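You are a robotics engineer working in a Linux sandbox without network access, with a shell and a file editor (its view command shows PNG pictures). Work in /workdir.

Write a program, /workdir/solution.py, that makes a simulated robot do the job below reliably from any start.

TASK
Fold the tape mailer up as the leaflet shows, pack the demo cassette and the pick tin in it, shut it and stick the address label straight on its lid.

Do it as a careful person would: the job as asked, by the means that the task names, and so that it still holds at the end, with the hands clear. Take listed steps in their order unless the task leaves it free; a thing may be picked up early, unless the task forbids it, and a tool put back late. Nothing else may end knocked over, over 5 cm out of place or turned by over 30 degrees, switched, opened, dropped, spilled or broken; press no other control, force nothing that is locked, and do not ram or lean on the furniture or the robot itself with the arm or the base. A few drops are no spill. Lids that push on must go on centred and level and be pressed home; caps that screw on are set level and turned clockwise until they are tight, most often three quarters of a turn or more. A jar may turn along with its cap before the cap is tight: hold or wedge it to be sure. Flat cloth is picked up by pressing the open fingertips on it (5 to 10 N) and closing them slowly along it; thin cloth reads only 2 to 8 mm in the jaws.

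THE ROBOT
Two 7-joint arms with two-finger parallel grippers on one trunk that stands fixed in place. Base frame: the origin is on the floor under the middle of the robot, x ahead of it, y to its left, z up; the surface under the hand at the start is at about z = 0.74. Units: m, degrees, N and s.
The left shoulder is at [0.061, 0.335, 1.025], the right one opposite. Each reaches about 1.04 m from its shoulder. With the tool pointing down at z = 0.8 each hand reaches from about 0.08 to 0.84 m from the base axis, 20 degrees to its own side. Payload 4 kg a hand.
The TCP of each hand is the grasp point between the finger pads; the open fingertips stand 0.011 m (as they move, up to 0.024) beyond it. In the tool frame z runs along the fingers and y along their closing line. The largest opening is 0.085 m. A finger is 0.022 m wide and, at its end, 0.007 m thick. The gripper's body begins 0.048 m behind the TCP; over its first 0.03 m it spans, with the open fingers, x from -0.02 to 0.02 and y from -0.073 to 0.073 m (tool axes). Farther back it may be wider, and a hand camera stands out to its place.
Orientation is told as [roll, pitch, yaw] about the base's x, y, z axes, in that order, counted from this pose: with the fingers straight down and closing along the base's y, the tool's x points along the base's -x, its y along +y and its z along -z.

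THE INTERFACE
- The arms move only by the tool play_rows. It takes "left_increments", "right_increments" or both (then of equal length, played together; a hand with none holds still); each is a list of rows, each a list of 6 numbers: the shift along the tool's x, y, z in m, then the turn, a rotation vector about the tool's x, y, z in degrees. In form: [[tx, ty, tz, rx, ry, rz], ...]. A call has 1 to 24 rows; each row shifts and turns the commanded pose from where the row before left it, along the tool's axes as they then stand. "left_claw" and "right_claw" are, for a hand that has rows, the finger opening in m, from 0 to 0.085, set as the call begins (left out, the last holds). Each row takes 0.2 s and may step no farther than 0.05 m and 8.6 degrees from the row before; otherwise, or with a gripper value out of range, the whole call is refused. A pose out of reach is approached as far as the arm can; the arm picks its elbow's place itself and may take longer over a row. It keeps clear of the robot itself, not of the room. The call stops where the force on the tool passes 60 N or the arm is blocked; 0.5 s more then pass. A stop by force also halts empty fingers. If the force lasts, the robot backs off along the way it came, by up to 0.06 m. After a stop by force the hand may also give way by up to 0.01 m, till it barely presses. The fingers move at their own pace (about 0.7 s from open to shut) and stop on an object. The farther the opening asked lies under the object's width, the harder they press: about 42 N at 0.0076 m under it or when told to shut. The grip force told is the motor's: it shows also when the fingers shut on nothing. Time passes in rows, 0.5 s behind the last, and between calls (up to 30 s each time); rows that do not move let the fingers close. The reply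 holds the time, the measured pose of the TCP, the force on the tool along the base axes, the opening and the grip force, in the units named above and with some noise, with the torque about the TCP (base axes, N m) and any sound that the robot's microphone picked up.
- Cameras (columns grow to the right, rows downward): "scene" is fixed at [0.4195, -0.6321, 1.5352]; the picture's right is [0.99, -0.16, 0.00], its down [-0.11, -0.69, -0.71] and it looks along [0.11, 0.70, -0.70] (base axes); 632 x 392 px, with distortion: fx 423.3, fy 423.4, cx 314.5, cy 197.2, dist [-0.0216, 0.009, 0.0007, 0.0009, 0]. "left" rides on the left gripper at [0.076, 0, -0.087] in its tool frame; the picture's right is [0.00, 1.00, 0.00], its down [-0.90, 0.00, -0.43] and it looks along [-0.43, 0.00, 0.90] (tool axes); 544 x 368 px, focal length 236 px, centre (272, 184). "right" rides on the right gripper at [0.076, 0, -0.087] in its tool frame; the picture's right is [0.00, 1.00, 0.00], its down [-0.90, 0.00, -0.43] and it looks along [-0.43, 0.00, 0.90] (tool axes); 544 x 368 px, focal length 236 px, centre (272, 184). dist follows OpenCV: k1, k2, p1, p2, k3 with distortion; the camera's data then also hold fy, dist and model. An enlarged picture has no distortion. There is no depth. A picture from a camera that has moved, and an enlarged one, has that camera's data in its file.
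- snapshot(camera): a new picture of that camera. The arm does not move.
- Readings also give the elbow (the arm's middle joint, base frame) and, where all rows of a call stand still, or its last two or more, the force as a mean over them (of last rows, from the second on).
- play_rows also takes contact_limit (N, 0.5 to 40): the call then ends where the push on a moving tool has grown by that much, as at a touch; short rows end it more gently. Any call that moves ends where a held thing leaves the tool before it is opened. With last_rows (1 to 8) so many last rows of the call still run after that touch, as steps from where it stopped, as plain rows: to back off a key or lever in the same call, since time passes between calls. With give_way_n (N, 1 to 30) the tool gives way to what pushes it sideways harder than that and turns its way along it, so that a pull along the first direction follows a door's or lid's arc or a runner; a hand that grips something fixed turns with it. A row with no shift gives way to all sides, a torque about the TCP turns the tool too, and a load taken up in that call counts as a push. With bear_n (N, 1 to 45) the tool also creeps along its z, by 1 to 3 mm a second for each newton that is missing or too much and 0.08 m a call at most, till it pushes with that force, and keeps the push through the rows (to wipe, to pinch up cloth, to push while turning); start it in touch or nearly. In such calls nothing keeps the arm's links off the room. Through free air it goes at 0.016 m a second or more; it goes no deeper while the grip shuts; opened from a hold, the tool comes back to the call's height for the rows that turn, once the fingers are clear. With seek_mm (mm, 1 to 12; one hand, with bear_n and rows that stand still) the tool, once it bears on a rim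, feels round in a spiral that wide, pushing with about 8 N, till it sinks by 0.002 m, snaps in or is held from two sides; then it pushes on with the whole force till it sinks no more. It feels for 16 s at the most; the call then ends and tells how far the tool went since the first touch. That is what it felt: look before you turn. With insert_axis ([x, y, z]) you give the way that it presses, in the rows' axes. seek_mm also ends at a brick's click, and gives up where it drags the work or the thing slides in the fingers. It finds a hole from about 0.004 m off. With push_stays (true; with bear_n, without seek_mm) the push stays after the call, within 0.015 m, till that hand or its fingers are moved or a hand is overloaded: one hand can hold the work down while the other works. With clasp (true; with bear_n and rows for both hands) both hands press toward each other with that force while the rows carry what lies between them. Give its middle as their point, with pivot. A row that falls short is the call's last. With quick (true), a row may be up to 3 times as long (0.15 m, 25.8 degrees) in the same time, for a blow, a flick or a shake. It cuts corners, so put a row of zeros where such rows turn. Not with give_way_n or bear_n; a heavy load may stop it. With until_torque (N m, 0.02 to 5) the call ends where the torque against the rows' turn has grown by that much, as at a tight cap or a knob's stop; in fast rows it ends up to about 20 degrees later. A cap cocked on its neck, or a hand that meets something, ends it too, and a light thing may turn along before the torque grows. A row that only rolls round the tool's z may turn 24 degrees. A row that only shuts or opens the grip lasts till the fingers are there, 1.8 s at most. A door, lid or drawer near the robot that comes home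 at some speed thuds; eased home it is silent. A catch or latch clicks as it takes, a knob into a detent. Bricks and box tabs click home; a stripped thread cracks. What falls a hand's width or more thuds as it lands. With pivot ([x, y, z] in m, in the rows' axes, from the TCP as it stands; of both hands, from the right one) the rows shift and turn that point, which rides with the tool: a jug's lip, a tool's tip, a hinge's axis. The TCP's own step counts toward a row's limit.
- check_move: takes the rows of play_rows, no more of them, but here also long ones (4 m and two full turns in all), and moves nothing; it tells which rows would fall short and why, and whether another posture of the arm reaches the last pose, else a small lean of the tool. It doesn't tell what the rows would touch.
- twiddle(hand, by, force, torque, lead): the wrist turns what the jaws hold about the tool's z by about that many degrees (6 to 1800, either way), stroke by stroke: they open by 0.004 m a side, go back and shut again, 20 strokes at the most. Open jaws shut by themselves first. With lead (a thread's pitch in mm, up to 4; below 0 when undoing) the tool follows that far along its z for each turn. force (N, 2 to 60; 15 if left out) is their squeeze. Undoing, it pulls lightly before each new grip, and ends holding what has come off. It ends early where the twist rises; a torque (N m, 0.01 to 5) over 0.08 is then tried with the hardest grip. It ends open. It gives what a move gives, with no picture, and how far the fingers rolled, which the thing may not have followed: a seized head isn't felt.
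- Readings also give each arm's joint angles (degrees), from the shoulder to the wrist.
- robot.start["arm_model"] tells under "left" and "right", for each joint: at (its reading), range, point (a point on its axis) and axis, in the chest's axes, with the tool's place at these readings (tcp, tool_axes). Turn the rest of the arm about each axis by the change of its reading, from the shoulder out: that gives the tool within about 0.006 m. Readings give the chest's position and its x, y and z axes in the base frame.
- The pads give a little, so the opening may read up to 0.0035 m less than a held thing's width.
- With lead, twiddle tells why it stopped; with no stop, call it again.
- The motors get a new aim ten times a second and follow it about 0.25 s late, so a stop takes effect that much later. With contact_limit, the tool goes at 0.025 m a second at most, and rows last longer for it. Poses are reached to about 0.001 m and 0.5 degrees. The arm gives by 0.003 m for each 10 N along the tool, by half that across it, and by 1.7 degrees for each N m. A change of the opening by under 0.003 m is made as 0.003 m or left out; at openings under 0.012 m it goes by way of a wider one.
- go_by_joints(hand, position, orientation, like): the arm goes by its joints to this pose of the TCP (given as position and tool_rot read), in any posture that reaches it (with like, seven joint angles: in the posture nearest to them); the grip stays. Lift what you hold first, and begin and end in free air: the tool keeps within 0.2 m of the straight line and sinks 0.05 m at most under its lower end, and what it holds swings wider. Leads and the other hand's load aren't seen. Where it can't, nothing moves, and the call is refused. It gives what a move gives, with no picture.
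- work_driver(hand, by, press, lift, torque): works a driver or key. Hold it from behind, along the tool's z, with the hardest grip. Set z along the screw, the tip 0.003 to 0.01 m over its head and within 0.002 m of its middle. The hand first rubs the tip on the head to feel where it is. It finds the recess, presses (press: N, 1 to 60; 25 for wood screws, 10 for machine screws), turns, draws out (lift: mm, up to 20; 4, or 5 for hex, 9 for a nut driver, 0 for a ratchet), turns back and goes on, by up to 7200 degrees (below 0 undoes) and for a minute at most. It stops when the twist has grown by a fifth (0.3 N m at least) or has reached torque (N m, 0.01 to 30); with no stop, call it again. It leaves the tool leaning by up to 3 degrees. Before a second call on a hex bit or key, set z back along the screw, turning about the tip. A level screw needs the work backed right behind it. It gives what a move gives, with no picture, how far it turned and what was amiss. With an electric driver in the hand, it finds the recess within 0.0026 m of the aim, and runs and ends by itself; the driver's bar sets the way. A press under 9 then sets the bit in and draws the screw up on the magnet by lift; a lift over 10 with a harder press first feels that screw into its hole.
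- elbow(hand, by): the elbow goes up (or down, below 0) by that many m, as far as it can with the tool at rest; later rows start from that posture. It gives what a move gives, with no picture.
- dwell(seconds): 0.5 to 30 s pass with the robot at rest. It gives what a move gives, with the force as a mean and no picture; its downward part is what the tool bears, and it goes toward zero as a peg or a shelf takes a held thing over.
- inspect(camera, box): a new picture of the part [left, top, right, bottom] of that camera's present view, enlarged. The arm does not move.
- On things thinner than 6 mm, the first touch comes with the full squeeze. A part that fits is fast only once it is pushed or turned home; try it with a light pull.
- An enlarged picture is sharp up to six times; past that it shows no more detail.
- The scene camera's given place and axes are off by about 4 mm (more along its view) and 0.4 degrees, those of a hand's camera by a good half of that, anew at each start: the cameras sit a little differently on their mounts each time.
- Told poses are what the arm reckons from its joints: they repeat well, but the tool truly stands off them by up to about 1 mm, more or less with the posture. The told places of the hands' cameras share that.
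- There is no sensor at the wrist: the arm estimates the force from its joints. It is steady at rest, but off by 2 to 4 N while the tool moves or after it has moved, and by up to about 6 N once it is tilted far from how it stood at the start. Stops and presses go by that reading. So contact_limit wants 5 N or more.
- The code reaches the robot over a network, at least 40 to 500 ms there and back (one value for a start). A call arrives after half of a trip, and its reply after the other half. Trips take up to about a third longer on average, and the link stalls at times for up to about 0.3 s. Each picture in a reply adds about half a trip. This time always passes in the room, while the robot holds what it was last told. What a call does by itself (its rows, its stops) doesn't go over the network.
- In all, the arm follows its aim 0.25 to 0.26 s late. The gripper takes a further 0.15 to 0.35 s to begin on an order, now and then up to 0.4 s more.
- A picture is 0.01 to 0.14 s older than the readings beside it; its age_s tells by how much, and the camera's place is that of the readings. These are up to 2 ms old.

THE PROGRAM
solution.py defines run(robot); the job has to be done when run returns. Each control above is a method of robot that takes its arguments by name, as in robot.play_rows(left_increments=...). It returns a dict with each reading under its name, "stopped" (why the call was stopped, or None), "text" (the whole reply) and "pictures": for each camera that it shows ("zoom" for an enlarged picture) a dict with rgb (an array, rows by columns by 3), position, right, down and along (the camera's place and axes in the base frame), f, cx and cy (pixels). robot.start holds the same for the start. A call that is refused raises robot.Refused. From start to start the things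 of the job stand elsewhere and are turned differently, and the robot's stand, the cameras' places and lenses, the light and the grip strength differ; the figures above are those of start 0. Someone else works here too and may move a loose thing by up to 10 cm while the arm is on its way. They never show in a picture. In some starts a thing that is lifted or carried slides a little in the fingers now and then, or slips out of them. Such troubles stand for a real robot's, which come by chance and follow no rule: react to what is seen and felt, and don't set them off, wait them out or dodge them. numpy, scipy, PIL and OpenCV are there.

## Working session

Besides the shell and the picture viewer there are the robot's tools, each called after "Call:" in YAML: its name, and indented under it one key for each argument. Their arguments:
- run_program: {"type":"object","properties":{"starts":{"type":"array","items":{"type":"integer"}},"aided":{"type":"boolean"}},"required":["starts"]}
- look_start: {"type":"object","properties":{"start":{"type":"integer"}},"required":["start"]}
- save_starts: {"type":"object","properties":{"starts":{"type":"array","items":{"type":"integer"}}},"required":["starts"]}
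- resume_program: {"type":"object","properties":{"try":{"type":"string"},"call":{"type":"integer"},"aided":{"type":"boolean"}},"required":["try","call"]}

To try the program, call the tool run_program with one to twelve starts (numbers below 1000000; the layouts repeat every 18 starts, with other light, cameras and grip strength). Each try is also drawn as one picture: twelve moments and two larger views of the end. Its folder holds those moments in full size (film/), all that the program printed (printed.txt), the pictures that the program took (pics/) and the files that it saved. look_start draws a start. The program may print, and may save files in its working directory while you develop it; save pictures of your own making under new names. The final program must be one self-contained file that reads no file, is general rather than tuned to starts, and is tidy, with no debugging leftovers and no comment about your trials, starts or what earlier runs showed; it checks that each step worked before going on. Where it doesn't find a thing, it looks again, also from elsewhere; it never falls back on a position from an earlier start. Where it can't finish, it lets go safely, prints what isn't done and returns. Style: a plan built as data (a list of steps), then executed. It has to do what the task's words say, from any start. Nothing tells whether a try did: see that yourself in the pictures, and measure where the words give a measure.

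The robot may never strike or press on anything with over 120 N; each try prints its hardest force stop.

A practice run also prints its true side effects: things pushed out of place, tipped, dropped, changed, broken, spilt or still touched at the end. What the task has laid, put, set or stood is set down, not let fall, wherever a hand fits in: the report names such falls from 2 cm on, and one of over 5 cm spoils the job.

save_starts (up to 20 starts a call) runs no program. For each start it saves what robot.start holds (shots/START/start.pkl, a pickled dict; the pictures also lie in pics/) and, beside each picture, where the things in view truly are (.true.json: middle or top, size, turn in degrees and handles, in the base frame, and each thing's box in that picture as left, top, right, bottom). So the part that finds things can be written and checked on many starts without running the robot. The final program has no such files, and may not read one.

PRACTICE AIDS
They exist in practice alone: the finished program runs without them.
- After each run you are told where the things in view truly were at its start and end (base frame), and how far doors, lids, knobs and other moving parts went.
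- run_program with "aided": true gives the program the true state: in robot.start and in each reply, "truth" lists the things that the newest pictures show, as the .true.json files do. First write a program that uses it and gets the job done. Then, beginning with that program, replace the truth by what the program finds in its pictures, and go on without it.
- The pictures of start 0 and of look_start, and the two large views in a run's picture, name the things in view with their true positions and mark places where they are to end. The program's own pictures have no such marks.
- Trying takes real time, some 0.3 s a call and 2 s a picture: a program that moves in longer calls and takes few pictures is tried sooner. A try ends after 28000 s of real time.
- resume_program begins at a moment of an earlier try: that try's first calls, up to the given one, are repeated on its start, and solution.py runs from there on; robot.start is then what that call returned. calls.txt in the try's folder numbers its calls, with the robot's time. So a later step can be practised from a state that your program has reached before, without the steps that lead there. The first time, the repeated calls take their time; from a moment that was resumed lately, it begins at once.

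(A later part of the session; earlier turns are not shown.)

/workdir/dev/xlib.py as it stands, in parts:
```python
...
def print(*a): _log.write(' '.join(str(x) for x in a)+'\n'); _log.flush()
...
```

View /workdir/runs/020_start9/film.png

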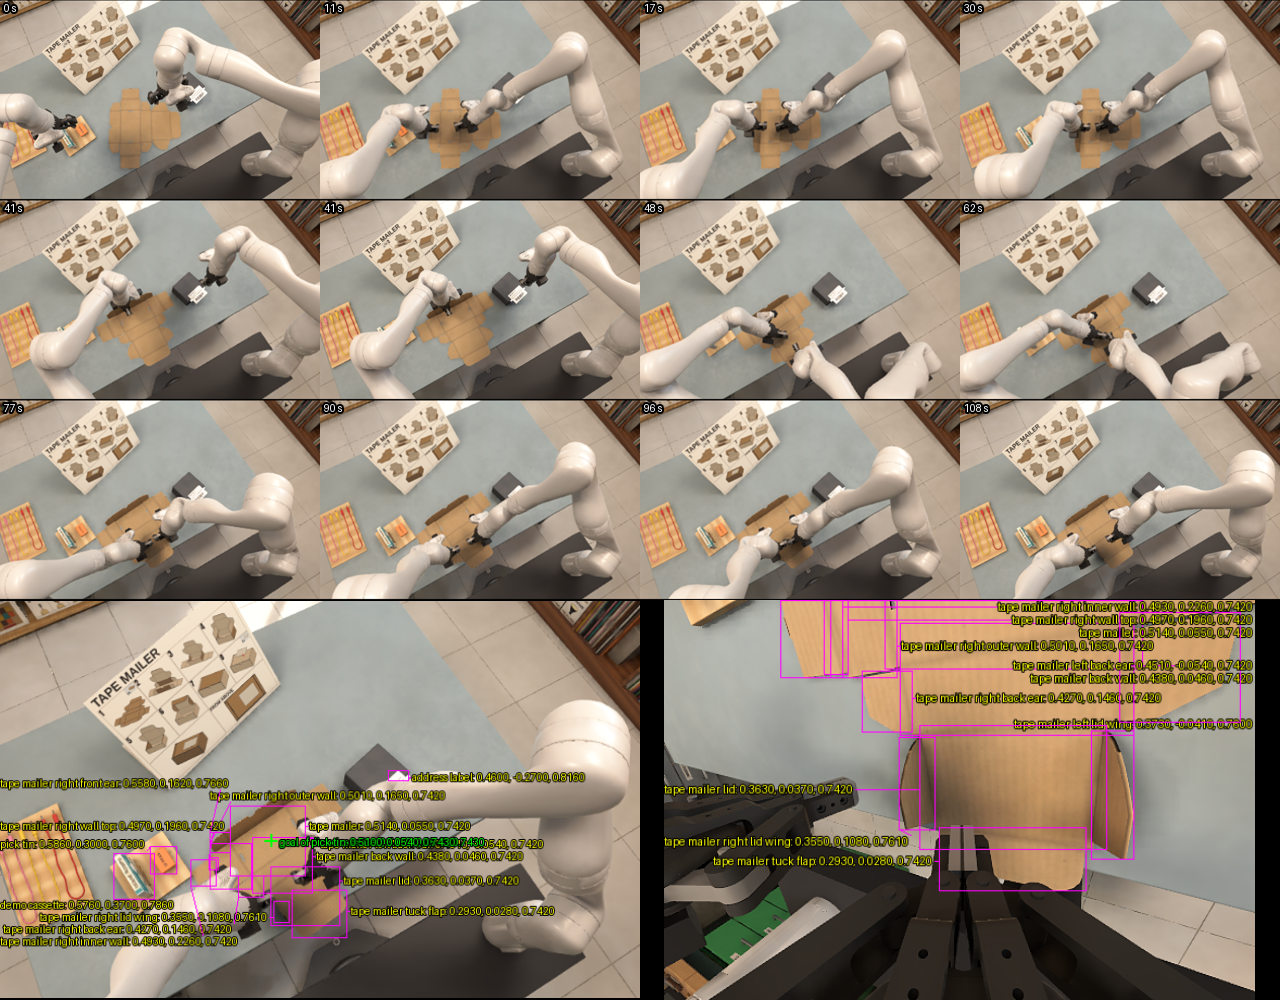

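```bash
cd /workdir/dev; ls; cat xlib.py; cat st.py
```

```text
blank_ortho.npy
e1.py
e10.py
e11.py
e12.py
e13.py
e14.py
e15.py
e2.py
e3.py
e4.py
e5.py
e6.py
e7.py
e8.py
e9.py
feas.py
last.sh
mk.sh
mont.py
ortho.py
st.py
xlib.py
import numpy as np, cv2, time
from PIL import Image
from scipy.spatial.transform import Rotation as Rot
_log=open('log.txt','w'); _T0=time.time()
def print(*a): _log.write(' '.join(str(x) for x in a)+'\n'); _log.flush()
R0=np.diag([-1.,1.,-1.])
def unit(v):
    v=np.asarray(v,float); return v/np.linalg.norm(v)
def rot(axis,deg): return Rot.from_rotvec(unit(axis)*np.radians(deg)).as_matrix()
def Rz(a): return rot([0,0,1],a)
def frame(z,x):
    z=unit(z); x=unit(np.asarray(x,float)-z*np.dot(x,z)); return np.column_stack([x,np.cross(z,x),z])
def tipz(gap):
    g=np.clip(gap,0,0.085)
    return float(np.interp(g,[0,.02,.04,.06,.075,.085],[.024,.0235,.0218,.0185,.0145,.011]))
class Bot:
    def __init__(s,robot):
        s.r=robot; s.last=robot.start; s.cmd={}; s.n=0; s.truth={}
        s.read(robot.start); s.sc=robot.start.get('pictures',{}).get('scene')
        if s.sc is None: s.sc=s.snap('scene')
        if 'left_position' not in robot.start: s.read(robot.dwell(seconds=.5))
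        for h in ('left','right'): s.sync(h)
    def read(s,rep):
        if 'left_position' in rep: s.last=rep
        for t in rep.get('truth',[]) or []: s.truth[t['name']]=t
        return rep
    def pose(s,h):
        return np.array(s.last[h+'_position'],float), Rot.from_euler('xyz',s.last[h+'_tool_rot'],degrees=True).as_matrix()@R0
    def sync(s,h): s.cmd[h]=s.pose(h)
    def st(s,tag='',q=False):
        L=s.last
        print(tag,'t=%.0f/%.0f'%(L['time_s'],time.time()-_T0),*['| %s %s F%s g%.1f'%(h[0],np.round(s.B.loc(*s.pose(h),L[h+'_finger_gap']),1) if hasattr(s,'B') else L[h+'_position'],L[h+'_force'],L[h+'_finger_gap']*1000)+(' q%s'%[round(a) for a in L[h+'_joint angles']] if q else '') for h in('left','right')])
    def move(s,left=None,right=None,v=0.03,w=8,lc=None,rc=None,**kw):
        """left/right: lists of (p,R), equal length"""
        paths={h:(p if isinstance(p,list) else [p]) for h,p in(('left',left),('right',right)) if p is not None}
        n=len(next(iter(paths.values()))); rows={h:[] for h in paths}; poses={h:[] for h in paths}
        cur={h:s.cmd[h] for h in paths}
        for i in range(n):
            k=1
            for h in paths:
                p,R=paths[h][i]
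                k=max(k,int(np.ceil(max(np.linalg.norm(p-cur[h][0])/v,np.degrees(Rot.from_matrix(cur[h][1].T@R).magnitude())/w)-1e-6)))
            for h in paths:
                p0,Ra=cur[h]; p,R=paths[h][i]; rv=Rot.from_matrix(Ra.T@R).as_rotvec(); pp,Rp=p0,Ra
                for j in range(1,k+1):
                    pj=p0+(p-p0)*j/k; Rj=Ra@Rot.from_rotvec(rv*j/k).as_matrix()
                    rows[h].append([*map(float,Rp.T@(pj-pp)),*map(float,np.degrees(rv/k))]); poses[h].append((pj,Rj)); pp,Rp=pj,Rj
                cur[h]=(np.array(p,float),R)
        N=len(next(iter(rows.values())))
        for a in range(0,N,24):
            args={h+'_increments':rows[h][a:a+24] for h in rows}
            if lc is not None: args['left_claw']=lc
            if rc is not None: args['right_claw']=rc
            rep=s.read(s.r.play_rows(**args,**kw))
            for h in rows: s.cmd[h]=poses[h][min(a+24,N)-1]
            for l in rep['text'].split('\n'):
                if not l.startswith(('stops so far','time_s','left_','right_','chest','left joints','right joints')): print('TEXT',l[:200])
            if 'out of reach' in rep['text']: s.st('SHORT',q=1); raise Exception('short')
            if rep['stopped'] or 'bear_n' in kw:
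                if rep['stopped']: print('STOP',rep['stopped'][:75])
                for h in rows: s.sync(h)
                if rep['stopped']: break
        return rep
    def go(s,h,path,claw=None,**kw):
        return s.move(**{h:path,h[0]+'c':claw},**kw)
    def claw(s,h,g):
        return s.read(s.r.play_rows(**{h+'_increments':[[0]*6],h+'_claw':g}))
    def snap(s,cam,name=None):
        p=s.read(s.r.snapshot(camera=cam))['pictures'][cam]
        if name: Image.fromarray(p['rgb']).save(name+'.png')
        return p
    def zoom(s,cam,centre,radius,name=None):
        p=s.sc if cam=='scene' else s.snap(cam)
        d=np.asarray(centre)-p['position']; z=d@p['along']; u=p['cx']+p['f']*(d@p['right'])/z; v=p['cy']+p['f']*(d@p['down'])/z; r=radius*p['f']/z
        H,W=p['rgb'].shape[:2]
        box=[int(max(0,u-r*1.5)),int(max(0,v-r)),int(min(W,u+r*1.5)),int(min(H,v+r))]
        q=s.read(s.r.inspect(camera=cam,box=box))['pictures']['zoom']
        if name: Image.fromarray(q['rgb']).save(name+'.png')
        return q
    def angles(s,tag=''):
        print(tag,{n[12:]:t['now'] for n,t in s.truth.items() if 'now' in t and abs(t['now'])>1.4}, s.truth.get('tape mailer',{}).get('centre'),s.truth.get('tape mailer',{}).get('yaw'))
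class Box:
    def __init__(s,c,yaw,z=0.74): s.o=np.array([c[0],c[1],z]); s.R=Rz(yaw)
    def P(s,x,y,z): return s.o+s.R@np.array([x,y,z])/1000
    def loc(s,p,R,gap=0): return s.R.T@(p+R[:,2]*tipz(gap)-s.o)*1000
    def tip(s,xyz,zdir,xdir,gap=0.0,off=(0,0,0)):
        R=s.R@frame(zdir,xdir)
        return s.P(*xyz)-R@(np.array([0,0,tipz(gap)])+np.array(off)/1000),R
class Kin:
    def __init__(s,m,chest=(0,0,1.0247)):
        s.at=np.array(m['at']); s.rng=np.array(m['range']); s.pt=np.array(m['point'])+chest; s.ax=np.array([unit(a) for a in m['axis']])
        s.tcp=np.array(m['tcp'])+chest; s.R=Rot.from_matrix(np.array(m['tool_axes']).T).as_matrix()
    def fk(s,q):
        Rs=Rot.from_rotvec(s.ax*np.radians(q-s.at)[:,None]).as_matrix()
        R=np.eye(3); t=np.zeros(3); P=[];A=[]
        for i in range(7):
            P.append(R@s.pt[i]+t); A.append(R@s.ax[i])
            t=t+R@(s.pt[i]-Rs[i]@s.pt[i]); R=R@Rs[i]
        return R@s.tcp+t,R@s.R,np.array(P),np.array(A)
    def ik(s,p,R,q0,centre=0.0,it=60):
        q=np.array(q0,float); mid=s.rng.mean(1); half=(s.rng[:,1]-s.rng[:,0])/2
        for i in range(it):
            pc,Rc,P,A=s.fk(q)
            e=np.r_[p-pc,.3*Rot.from_matrix(R@Rc.T).as_rotvec()]
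            if np.abs(e).max()<1e-4 and (centre==0 or i>25): break
            J=np.vstack([np.cross(A,pc-P).T,.3*A.T]); Ji=J.T@np.linalg.inv(J@J.T+1e-4*np.eye(6))
            dq=Ji@e
            if centre and i<it-10: dq+=(np.eye(7)-Ji@J)@(-centre*((q-mid)/half)**5)
            dq*=min(1,.3/max(np.abs(dq).max(),1e-9))
            q=np.clip(q+np.degrees(dq),s.rng[:,0],s.rng[:,1])
        return q,np.abs(e).max()
HOME={'left':[0,30,0,80,0,70,0],'right':[0,30,0,80,0,70,0]}
def eul(R): return [float(a) for a in Rot.from_matrix(R@R0.T).as_euler('xyz',degrees=True)]
def jgo(b,h,pose,like=None):
    kw={} if like is None else {'like':[float(a) for a in like]}
    b.read(b.r.go_by_joints(hand=h,position=[float(a) for a in pose[0]],orientation=eul(pose[1]),**kw)); b.sync(h); b.go(h,pose)
np.set_printoptions(suppress=True)
def about(pose,point,axis,deg):
    Q=rot(axis,deg); return point+Q@(pose[0]-point),Q@pose[1]
def err(b,h): return np.round(b.B.R.T@(b.pose(h)[0]-b.cmd[h][0])*1000,1)
def cs(t): return np.cos(np.radians(t))
def sn(t): return np.sin(np.radians(t))
SIDE={'left':1,'right':-1}; OTHER={'left':'right','right':'left'}
DOWN=np.diag([1.,-1.,-1.])
def lean(x=0,y=0): return unit([np.tan(np.radians(x)),np.tan(np.radians(y)),1])
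def tool(B,point,up,cam,gap=0.0,finger=None):
    R=B.R@frame(-np.asarray(up,float),cam); p=B.P(*point)-R[:,2]*tipz(gap)
    if finger is not None: p=p-R[:,1]*np.sign(R[:,1]@(B.R@finger))*gap/2
    return p,R
def upright(p,az): return np.array(p,float),Rz(az)@DOWN
def locate(b):
    b.snap('scene'); m=b.truth['tape mailer']; b.B=Box(m['centre'],m['yaw']); b.angles('loc'); return b.B
def look(b,n,c=(0,20,40),r=.16): b.zoom('scene',b.B.P(*c),r,n); b.angles(n)
def e(b,h,t=''): print('  ',t,h,'err',err(b,h),'F',np.round(b.B.R.T@b.last[h+'_force'],1),'gap %.1f'%(b.last[h+'_finger_gap']*1000),'t=%.0f'%b.last['time_s'],b.last['text'][b.last['text'].find('sound'):][:60] if 'sound' in b.last['text'] else '')
def unwind(b,az):
    paths={}
    for h in SIDE:
        a0=-SIDE[h]*180*np.sign(b.last[h+'_joint angles'][6]); p0=b.cmd[h][0]; p1=np.array([.45,SIDE[h]*.33,1.0])
        paths[h]=[upright(p0+(p1-p0)*k/4,a0+(az[h]-a0)*k/4) for k in range(1,5)]
    b.move(**paths,v=.045,w=8.5); b.st('unwound',q=1)
def drag(b,h,path,az0):
    x,y,a0=path[0]; z=.7425+tipz(.085)
    b.go(h,[upright([x,y,.85],az0),upright([x,y,z+.012],az0)],v=.045,claw=.085)
    b.go(h,upright([x,y,z-.007],az0),v=.008); e(b,h,'press')
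    b.go(h,[upright([x,y,z-.007],az0+a-a0) for x,y,a in path[1:]],v=.015,w=6); e(b,h,'dragged')
    x,y,a=path[-1]
    b.go(h,[upright([x,y,z+.01],az0+a-a0)],v=.01)
def arc(hinge,r,t): return np.array([hinge[0]+r*cs(t),hinge[1]+r*sn(t)])
Z=np.array([0,0,1.])
SH={'left':np.array([.061,.335,1.025]),'right':np.array([.061,-.335,1.025])}
def v3(a): return np.array([*a,0.][:3],float)
def tilted(u,t): return unit(v3(u))*sn(t)+Z*cs(t)
def touch(B,point,n,up,cam):
    R=frame(-np.asarray(up,float),cam); n=np.asarray(n,float)
    return tool(B,v3(point)+n*(11*abs(n@R[:,0])+6.5*abs(n@R[:,1])),up,cam)
def holder(B,h,xy,up,cam,depth=13):
    """poses: high, just above, pressed"""
    P=lambda z: touch(B,(*xy,z),Z,up,cam)
    p,R=P(2.5-depth); d=SH[h]-p; d[2]=0
    return P(90),P(10),(p+unit(d)*.00045*depth,R)
class Flap:
    def __init__(s,B,hinge,u,L,cam): s.B,s.H,s.u,s.L,s.cam=B,v3(hinge),v3(u),L,cam
    def jaw(s,a,z,t,g): return tool(s.B,s.H+s.u*a+Z*z,tilted(s.u,t),s.cam,g,s.u)
    def tip(s,a,z,t): return tool(s.B,s.H+s.u*a+Z*z,tilted(s.u,t),s.cam)
    def across(s,b,h): return (s.B.R.T@(b.pose(h)[0]-b.cmd[h][0]))@s.u*1000
def lift(b,h,F,hold,upto=70,g=.04,t=8):
    o=OTHER[h]; L=F.L
    b.move(**{h:[F.jaw(L+7,90,t,g),F.jaw(L+7,9,t,g)],o:list(hold[:2]),h[0]+'c':g,o[0]+'c':0},v=.045); 
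    b.move(**{h:F.jaw(L+7,-.7,t,g),o:hold[2]},v=.006); e(b,o,'hold'); e(b,h,'down')
    b.go(h,F.jaw(L-5,-.7,t,g),v=.003); e(b,h,'in')
    d=F.across(b,h); shift=float(np.clip(d-3.7,-3,3))
    path=[]
    for a in [2,4,7,10,14,18,24,30]+list(range(40,upto+1,10)):
        i=np.interp(a,[0,30,60],[5,4,1.5]); dz=np.interp(a,[30,90],[3,5])
        path.append(F.jaw(shift+L*cs(a)-i-(dz-3)*sn(t),2.3+L*sn(a)-dz,t,g))
    b.go(h,path); e(b,h,'lifted')
def overfold(b,h,F,upto,t=15,g=.04,rest=30):
    L=F.L; r=L-13
    b.go(h,[F.jaw(L+14,L*sn(rest)+6,8,g),F.jaw(L+14,L*sn(rest)+32,8,g)],v=.03)
    b.go(h,[F.tip(L+22,L*sn(rest)+32,t),F.tip(L+22,L*sn(rest)+32,t),F.tip(L+22,L*sn(rest)+25,t),F.tip(L+20,13,t)],claw=0,v=.02)
    def A(a): return touch(F.B,F.H+F.u*r*cs(a)+Z*(1.2+r*sn(a)),F.u*sn(a)-Z*cs(a),tilted(F.u,t),F.cam) if a>=90 else F.tip(r*cs(a)+10,r*sn(a),t)
    angles=[*range(35,upto,12),upto]
    b.go(h,[A(a) for a in angles]); e(b,h,'over')
    return [A(a) for a in angles[::-2] if a>70]+[F.tip(28,r+4,t),F.tip(28,L+20,t)]
def unhold(b,h,hold,path=()):
    path=list(path); n=max(2,len(path))
    b.move(**{h:[hold[1]]+[hold[0]]*(n-1),**({OTHER[h]:path} if path else {})},v=.045)
def away(B,h,y=0): return tool(B,(SIDE[h]*170,y,170),lean(SIDE[h]*20,0),[0,-1,0])
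```

```bash
cd /workdir/dev; cat e14.py; echo ------; cat e15.py; echo -----; cat feas.py; echo ----; cat mk.sh last.sh mont.py; ls /workdir/runs; nproc; free -g
```

```text
def run(robot):
    b=Bot(robot); B=locate(b); h='left'; o='right'; s=SIDE[h]
    side=B.R.T@[0,-s,0]
    F=Flap(B,(s*0+24,-49),(0,-1),55.5,[-s,0,0])
    d=unit(np.array([0,1,0])+1.5*side); hold=holder(B,o,(20,32),tilted(d,35),[0,1,0] if 0 else np.cross(Z,d)*s)
    lift(b,h,F,hold); look(b,'a',(0,-40,20),.12)
    back=overfold(b,h,F,145); look(b,'b',(0,-40,20),.12)
    b.go(h,back); look(b,'c',(0,-40,20),.12)
    B=locate(b)
    def G(B,z): return tool(B,(24,-49-5,z),Z,[-s,0,0],.0)
    def G2(B,z): return tool(B,(24,-49,z),Z,[-s,0,0],.0)
    b.go(h,[G(B,75),G(B,75),G(B,75),G(B,24)],claw=.045,v=.02)
    b.go(h,[G2(B,24)]*3,claw=0); e(b,h,'pinch')
    b.go(o,[hold[1],hold[0],upright([.45,-.3,.95],0)],v=.045)
    m=b.truth['tape mailer']; p0=np.array([*m['centre'][:2],m['yaw']]); p1=np.array([.53,.04,90])
    b.go(h,[G2(Box(q[:2],q[2]),24.5) for q in np.linspace(p0,p1,9)[1:]],w=8,v=.02); e(b,h,'carried'); b.st(q=1)
    b.go(h,[G2(Box(p1[:2],90),24)]*3,claw=.04); b.go(h,G2(Box(p1[:2],90),100)); B=locate(b); look(b,'d',r=.25)
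------
def run(robot):
    b=Bot(robot); B=locate(b)
    h,o='right','left'
    b.go(o,away(B,o,50),v=.045)
    F=Flap(B,(-12,199),(0,1),48.6,[-1,0,0]); hold=holder(B,o,(0,125),tilted((.8,-.6),35),[-.6,-.8,0])
    lift(b,h,F,hold); look(b,'a',(0,170,20),.12); b.st(q=1)
    back=overfold(b,h,F,178); look(b,'b',(0,170,20),.12)
    b.go(h,back); unhold(b,o,hold); look(b,'c',(0,170,20),.12)
    for h in ('right','left'):
        o=OTHER[h]; s=SIDE[h]
        F=Flap(B,(s*72.5,161.5),(s,0),45.5,[0,-1,0]); hold=holder(B,o,(-s*8,161),tilted((-s,0),25),[0,-1,0])
        lift(b,h,F,hold); look(b,'d'+h,(0,170,20),.12)
        back=overfold(b,h,F,178); look(b,'e'+h,(0,170,20),.12)
        b.go(h,back); unhold(b,o,hold); look(b,'f'+h,(0,170,20),.12)
-----
import json,numpy as np,cv2,sys
from scipy import ndimage as ni
half=[(0,-104.5),(80,-104.5),(100,-101),(125,-86),(125,-50.5),(139,-50.5),(139,-46.5),(198,-43.5),(201,0),(198,43.5),(139,46.5),(139,50.5),(125,50.5),(125,86),(100,101),(100,123),(118,147),(118,176),(72.5,199),(67.5,228),(62,242),(48,247.6),(0,247.6)]
OUT=np.array(half+[(-x,y) for x,y in half[::-1]])/1000
pts=np.vstack([np.linspace(a,b,max(2,int(np.linalg.norm(b-a)/.01)+1)) for a,b in zip(OUT[:-1],OUT[1:])])
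leaf=[(.766,.314,.84,-.1),(.91,.167,.796,-.24),(.814,.43,.853,.014),(.82,.23,.736,-.2),(.685,.21,.787,-.2),(.775,.305,.817,-.115),(.907,.326,.862,-.11),(.718,.365,.814,-.04),(.98,.155,.9,-.24),(.76,.224,.9,-.17),(.862,.43,1,.03),(.877,.25,.85,-.19),(.784,.155,.71,-.27),(.94,.31,.916,-.12),(.754,.19,.84,-.226),(.865,.185,.838,-.235),(.82,.34,.838,-.085),(.87,.28,.937,-.136)]
edge=[.29,.35,.29,.295,.26,.305,.4,.3,.45,.305,.45,.4,.245,.4,.335,.35,.3,.405]
def R2(a): a=np.radians(a); return np.array([[np.cos(a),-np.sin(a)],[np.sin(a),np.cos(a)]])
feed={0:(.55,-.27,-115),2:(.56,-.23,-88),5:(.59,-.24,-123),10:(.68,-.17,-75),15:(.54,-.36,-88),16:(.55,-.26,-120),17:(.61,-.3,-115)}
def layout(i):
    th={}
    for c in ['scene','left','right']:
        for t in json.load(open(f'../shots/{i}/pics/000_{c}.true.json'))['things']: th[t['name']]=t
    if 'label feeder' in th: f=(*th['label feeder']['centre'][:2],th['label feeder']['yaw'])
    elif 'address label' in th: l=th['address label']; f=(*(l['centre'][:2]+R2(l['yaw'])@[0,.055]),l['yaw'])
    else: f=feed[i]
    if 'order board' in th: b=(*th['order board']['centre'][:2],th['order board']['yaw'])
    else: b=(.756,.313,46)
    return (*th['tape mailer']['centre'][:2],th['tape mailer']['yaw']),b,f
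if __name__=='__main__':
  for i in range(18):
    m,b,f=layout(i); s=.002
    M=np.zeros((700,700),'u1'); px=lambda p:np.round((np.array(p)-[-.1,-.7])/s).astype('i4')[...,::-1]
    for o,(w,h) in((b,(.07,.075)),(f,(.06,.059))):
        cv2.fillPoly(M,[px(np.array([(w,h),(-w,h),(-w,-h),(w,-h)])@R2(o[2]).T+o[:2])],1)
    l=leaf[i]; cv2.fillPoly(M,[px([l[:2],l[2:],(1.2,l[3]),(1.2,l[1])])],1)
    D=ni.distance_transform_edt(1-M)*s
    xs=np.arange(.36,.72,.005); ys=np.arange(-.25,.33,.005); As=np.arange(0,360,3)
    C=np.zeros((len(As),len(xs),len(ys))); O=C.copy()
    for k,a in enumerate(As):
        q=pts@R2(a).T
        I=np.round((xs[:,None]+q[:,0]+.1)/s).astype(int); J=np.round((ys[:,None]+q[:,1]+.7)/s).astype(int)
        C[k]=D[I[:,None,:],J[None,:,:]].min(2); O[k]=(edge[i]-(xs+q[:,0].min()))[:,None]
    st=(int(round(m[2]%360/3))%120,int(round((m[0]-.36)/.005)),int(round((m[1]+.25)/.005)))
    res=[]
    for tgt in(90,270):
      for ov in(.03,.08,.15):
        best=0
        for mg in(.004,.008,.012,.016,.02,.03):
            ok=(C>=mg)&((O<=ov)|(np.abs(As-tgt)<=12)[:,None,None])&(xs>edge[i]+.05)[None,:,None]
            ok[st[0],st[1]-3:st[1]+4,st[2]-3:st[2]+4]=True
            L,_=ni.label(np.concatenate([ok,ok,ok])); lab=L[st[0]+120,st[1],st[2]]
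            g=(L==lab).reshape(3,120,len(xs),len(ys)).any(0)[tgt//3-4:tgt//3+5][:,(xs>.47)&(xs<.58)]
            if g.any(): best=mg
        res.append(int(best*1000))
    print(i,'start clr %.0f'%(C[st]*1000),res,'final clr',[int(C[t//3-4:t//3+5][:,(xs>max(.47,edge[i]+.06))&(xs<.58)].max()*1000) for t in(90,270)])
----
#!/bin/bash
cat /workdir/dev/xlib.py /workdir/dev/st.py $1 > /workdir/solution.py
#!/bin/bash
cut -c1-260 $(ls -td /workdir/runs/*|head -1)/log.txt
import sys,glob,os
from PIL import Image,ImageDraw
d=sorted(glob.glob('/workdir/runs/*'),key=os.path.getmtime)[-1] if sys.argv[1]=='-' else sys.argv[1]
cols=int(sys.argv[2]); W=int(sys.argv[3]); fs=[]
for a in sys.argv[4:]: fs+=sorted(glob.glob(d+'/'+a+'.png'))
H=int(W*0.65); M=Image.new('RGB',(W*cols,H*((len(fs)+cols-1)//cols)))
for i,f in enumerate(fs):
    im=Image.open(f).convert('RGB'); k=min(W/im.width,H/im.height); im=im.resize((int(im.width*k),int(im.height*k)),Image.LANCZOS)
    ImageDraw.Draw(im).text((3,3),os.path.basename(f)[:-4],fill=(255,255,0)); M.paste(im,(i%cols*W,i//cols*H))
M.save('/tmp/a.png'); print(d,len(fs))
002_start15
003_start6
004_start8
005_start8
006_start8
007_start8
008_start14
009_start14
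010_start14
011_start14
012_start14
013_start14
014_start26
014_start8
015_start9
016_start9
017_start9
018_start9
019_start9
020_start9
2
               total        used        free      shared  buff/cache   available
Mem:               3           0           3           0           0           3
Swap:              0           0           0
```

View /workdir/start0/pics/000_scene.png

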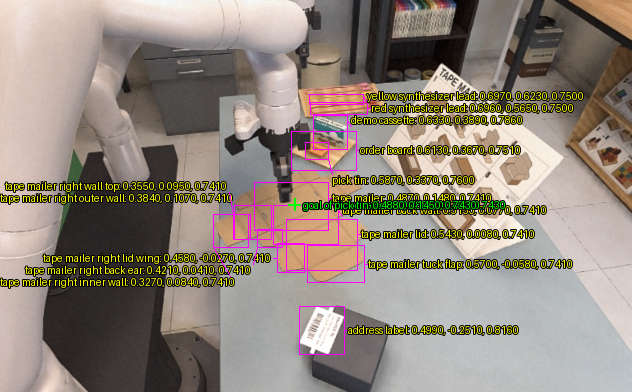

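```bash
cd /workdir; ls runs/020_start9 runs/019_start9 runs/0*/*.png | head -80; cat runs/020_start9/calls.txt | cut -c1-200; cat runs/020_start9/log.txt | cut -c1-260; cat shots/9/pics/000_scene.true.json | python3 -c "
import json,sys
d=json.load(sys.stdin)
for t in d['things']: print(t)
"
```

```text
runs/002_start15/blank.png
runs/002_start15/feeder.png
runs/002_start15/film.png
runs/002_start15/leaf.png
runs/002_start15/leaf1.png
runs/002_start15/leaf2.png
runs/002_start15/leaf3.png
runs/002_start15/leaf4.png
runs/004_start8/film.png
runs/004_start8/front0.png
runs/004_start8/front40.png
runs/004_start8/front85.png
runs/004_start8/side0.png
runs/004_start8/side40.png
runs/004_start8/side85.png
runs/005_start8/a0.png
runs/005_start8/a1.png
runs/005_start8/a2.png
runs/005_start8/a3.png
runs/005_start8/film.png
runs/006_start8/film.png
runs/007_start8/a0.png
runs/007_start8/a1.png
runs/007_start8/a2.png
runs/007_start8/a3.png
runs/007_start8/film.png
runs/007_start8/o0.png
runs/007_start8/o1.png
runs/007_start8/o2.png
runs/008_start14/a00.png
runs/008_start14/a10.png
runs/008_start14/a20.png
runs/008_start14/a30.png
runs/008_start14/a50.png
runs/008_start14/b00.png
runs/008_start14/b10.png
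runs/008_start14/b20.png
runs/008_start14/b50.png
runs/008_start14/film.png
runs/009_start14/b00.png
runs/009_start14/b10.png
runs/009_start14/b20.png
runs/009_start14/b50.png
runs/009_start14/film.png
runs/010_start14/b00.png
runs/010_start14/b20.png
runs/010_start14/b40.png
runs/010_start14/c0.png
runs/010_start14/d075.png
runs/010_start14/d090.png
runs/010_start14/d110.png
runs/010_start14/d130.png
runs/010_start14/d150.png
runs/010_start14/e075.png
runs/010_start14/e090.png
runs/010_start14/e110.png
runs/010_start14/e130.png
runs/010_start14/e150.png
runs/010_start14/f.png
runs/010_start14/film.png
runs/011_start14/a0.png
runs/011_start14/a1.png
runs/011_start14/a2.png
runs/011_start14/a3.png
runs/011_start14/a4.png
runs/011_start14/a9.png
runs/011_start14/film.png
runs/012_start14/b00.png
runs/012_start14/b20.png
runs/012_start14/b40.png
runs/012_start14/c0.png
runs/012_start14/d090.png
runs/012_start14/d115.png
runs/012_start14/d140.png
runs/012_start14/e090.png
runs/012_start14/e115.png
runs/012_start14/e140.png
runs/012_start14/f.png
runs/012_start14/film.png
runs/013_start14/a.png
1 0.1 s snapshot
2 5.7 s play_rows
3 7.3 s play_rows
4 7.5 s snapshot
5 7.8 s snapshot
6 11.1 s play_rows
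7 12.7 s play_rows
8 14.2 s play_rows
9 17.3 s play_rows
10 17.6 s inspect
11 19.2 s play_rows
12 21.1 s play_rows
13 24.2 s play_rows
14 24.4 s inspect
15 26.8 s play_rows
16 27.0 s inspect
17 27.5 s snapshot
18 29.8 s play_rows
19 31.6 s play_rows
20 34.8 s play_rows
21 37.9 s play_rows
22 40.6 s play_rows
23 40.8 s snapshot
24 41.2 s snapshot
25 44.6 s play_rows
26 48.3 s play_rows
27 49.8 s play_rows
28 51.3 s play_rows
29 54.5 s play_rows
30 54.7 s inspect
31 56.4 s play_rows
32 58.8 s play_rows
33 62.3 s play_rows
34 62.6 s inspect
35 65.1 s play_rows
36 66.4 s play_rows
37 66.6 s inspect
38 70.4 s play_rows
39 72.0 s play_rows
40 73.5 s play_rows
41 76.6 s play_rows
42 76.8 s inspect
43 78.5 s play_rows
44 80.4 s play_rows
45 83.7 s play_rows
46 83.9 s inspect
47 86.5 s play_rows
48 87.8 s play_rows
49 88.1 s inspect
50 90.0 s play_rows
51 91.5 s play_rows
52 93.1 s play_rows
53 96.2 s play_rows
54 96.4 s inspect
55 98.0 s play_rows
56 99.9 s play_rows
57 103.2 s play_rows
58 103.4 s inspect
59 105.8 s play_rows
60 107.1 s play_rows
61 107.3 s inspect
loc {'front wall': 73.8} [0.529, 0.039, 0.742] 90.0
   hold left err [-2.2 -1.4 10.8] F [ 1.1 -0.1 25.5] gap 0.0 t=50 
   down right err [ 0.1 -0.1  3.2] F [-2.2  0.6  6. ] gap 40.5 t=50 
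   in right err [0.9 3.3 3.3] F [0.2 5.9 7.8] gap 41.6 t=51 
   lifted right err [-0.1 -1.4 -0.1] F [-0.2 -0.9  0.3] gap 40.0 t=54 
a {'front wall': 73.7} [0.515, 0.054, 0.742] 97.0
 t=54/126 | l [  1.2 127.9   4.1] F[0.1, 1.1, 25.6] g0.0 q[-7, 58, -38, 100, -3, 40, 21] | r [-12.1 192.2  46.3] F[0.9, -0.2, 0.3] g40.0 q[85, 40, 42, 110, -34, 37, -115]
   over right err [-0.5 -1.8  0.1] F [-0.9 -1.4  0.1] gap 0.0 t=62 
b {'front wall': 73.7} [0.515, 0.054, 0.742] 97.0
c {'front wall': 73.7} [0.515, 0.054, 0.742] 97.0
   hold left err [-2.7 -2.1 10.5] F [-1.4 -0.  27.7] gap 0.0 t=72 
   down right err [ 0.2 -1.4  2.2] F [-1.4 -0.2  4.4] gap 40.0 t=72 
   in right err [-8.4 -1.6  1.4] F [-15.2  -1.7   5.5] gap 42.8 t=74 
   lifted right err [-3.1  1.9  3. ] F [-7.9  5.4  7.9] gap 41.2 t=77 
dright {'front wall': 73.7, 'left lid wing': 69.2} [0.515, 0.054, 0.742] 97.0
   over right err [-0.8 -3.5  5.9] F [-9.5  1.  11.1] gap 0.0 t=84 
eright {'front wall': 73.7, 'left lid wing': 169.5} [0.515, 0.055, 0.742] 97.0
fright {'front wall': 73.7, 'left lid wing': 90.1} [0.515, 0.055, 0.742] 97.0
   hold right err [ 3.  -5.1 14.9] F [ 0.1  0.7 27.8] gap 0.0 t=92 
   down left err [0.5 0.2 1.8] F [ 0.3 -0.5  6.2] gap 40.5 t=92 
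   in left err [2.  0.4 1.4] F [ 4.  -0.5  7. ] gap 41.2 t=93 
   lifted left err [ 2.1 -2.   1. ] F [ 4.2 -4.5  4.2] gap 41.2 t=96 
dleft {'front wall': 73.7, 'left back ear': 1.5, 'right lid wing': 65.2, 'left lid wing': 89.2} [0.514, 0.055, 0.742] 97.0
   over left err [ 0.9 -0.6  2.9] F [ 6.1 -1.7  7.7] gap 0.0 t=103 
eleft {'front wall': 73.7, 'left back ear': 1.5, 'right lid wing': 172.0, 'left lid wing': 70.5} [0.514, 0.055, 0.742] 97.0
fleft {'front wall': 73.7, 'right lid wing': 91.7, 'left lid wing': 70.6} [0.514, 0.055, 0.742] 97.0
{'name': 'tape mailer', 'centre': [0.494, 0.085, 0.741], 'size': [0.166, 0.098, 0.003], 'yaw': 153.0, 'tilt': 0, 'foot_top_z': [0.74, 0.743], 'box': [236, 215, 277, 283]}
{'name': 'demo cassette', 'centre': [0.575, 0.369, 0.786], 'size': [0.109, 0.017, 0.07], 'yaw': 9.0, 'tilt': 0, 'foot_top_z': [0.751, 0.821], 'box': [120, 254, 153, 294]}
{'name': 'tape mailer inside', 'top': [0.492, 0.082, 0.743], 'size': [0.122, 0.071], 'yaw': 153.0}
{'name': 'pick tin', 'centre': [0.587, 0.3, 0.76], 'size': [0.058, 0.04, 0.018], 'yaw': 9.0, 'tilt': 0, 'foot_top_z': [0.751, 0.769], 'box': [149, 242, 175, 270]}
{'name': 'address label', 'centre': [0.46, -0.27, 0.816], 'size': [0.08, 0.056, 0.0], 'yaw': -75.0, 'tilt': 0, 'foot_top_z': [0.815, 0.816], 'box': [373, 167, 410, 204]}
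{'name': 'order board', 'centre': [0.58, 0.339, 0.751], 'size': [0.14, 0.15, 0.023], 'yaw': 9.0, 'tilt': 0, 'foot_top_z': [0.74, 0.763], 'box': [117, 227, 191, 309]}
{'name': 'tape mailer right front ear', 'centre': [0.438, 0.198, 0.741], 'handles': [[0.422, 0.202, 0.741]], 'moves': 'turns', 'axis': [0.45, 0.89, 0.0], 'pivot': [0.458, 0.191, 0.741], 'now': -0.0, 'shut_open': [90.0, 0.0], 'box': [215, 281, 236, 301]}
{'name': 'tape mailer front wall', 'centre': [0.529, 0.153, 0.741], 'moves': 'turns', 'axis': [0.89, -0.45, 0.0], 'pivot': [0.516, 0.129, 0.741], 'now': 0.0, 'shut_open': [90.0, 0.0], 'box': [214, 218, 239, 282]}
{'name': 'tape mailer lid', 'centre': [0.426, -0.05, 0.741], 'moves': 'turns', 'axis': [-0.89, 0.45, 0.0], 'pivot': [0.447, -0.007, 0.741], 'now': -0.0, 'shut_open': [90.0, 0.0], 'box': [299, 218, 339, 276]}
{'name': 'tape mailer left lid wing', 'centre': [0.507, -0.091, 0.741], 'handles': [[0.519, -0.108, 0.741]], 'moves': 'turns', 'axis': [-0.45, -0.89, 0.0], 'pivot': [0.491, -0.081, 0.741], 'now': 0.0, 'shut_open': [90.0, 0.0], 'box': [300, 201, 333, 219]}
{'name': 'tape mailer tuck flap', 'centre': [0.393, -0.113, 0.741], 'handles': [[0.386, -0.127, 0.741]], 'moves': 'turns', 'axis': [-0.89, 0.45, 0.0], 'pivot': [0.404, -0.092, 0.741], 'now': -0.0, 'shut_open': [90.0, 0.0], 'box': [336, 219, 357, 273]}
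{'name': 'tape mailer left front ear', 'centre': [0.618, 0.107, 0.741], 'handles': [[0.631, 0.096, 0.741]], 'moves': 'turns', 'axis': [-0.45, -0.89, 0.0], 'pivot': [0.6, 0.118, 0.741], 'now': -0.0, 'shut_open': [90.0, 0.0], 'box': [217, 201, 238, 219]}
{'name': 'label feeder', 'centre': [0.513, -0.256, 0.777], 'size': [0.12, 0.118, 0.075], 'yaw': -75.0, 'tilt': 0, 'foot_top_z': [0.74, 0.815], 'box': [358, 140, 405, 208]}
{'name': 'tape mailer back wall', 'centre': [0.46, 0.017, 0.741], 'moves': 'turns', 'axis': [-0.89, 0.45, 0.0], 'pivot': [0.472, 0.042, 0.741], 'now': -0.0, 'shut_open': [90.0, 0.0], 'box': [277, 216, 301, 280]}
{'name': 'tape mailer right outer wall', 'centre': [0.395, 0.136, 0.741], 'moves': 'turns', 'axis': [0.45, 0.89, 0.0], 'pivot': [0.42, 0.123, 0.741], 'now': -0.0, 'shut_open': [90.0, 0.0], 'box': [236, 281, 278, 307]}
{'name': 'tape mailer left back ear', 'centre': [0.55, -0.027, 0.741], 'handles': [[0.566, -0.031, 0.741]], 'moves': 'turns', 'axis': [-0.45, -0.89, 0.0], 'pivot': [0.531, -0.02, 0.741], 'now': 0.0, 'shut_open': [90.0, 0.0], 'box': [278, 200, 297, 217]}
```

View /workdir/runs/002_start15/leaf.png

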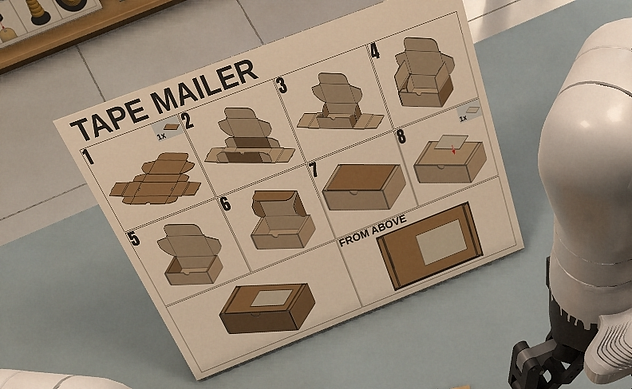

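```bash
cd /workdir/dev; python3 mont.py /workdir/runs/002_start15 2 700 'leaf1' 'leaf2' 'leaf3' 'leaf4'
```

```text
/workdir/runs/002_start15 4
```

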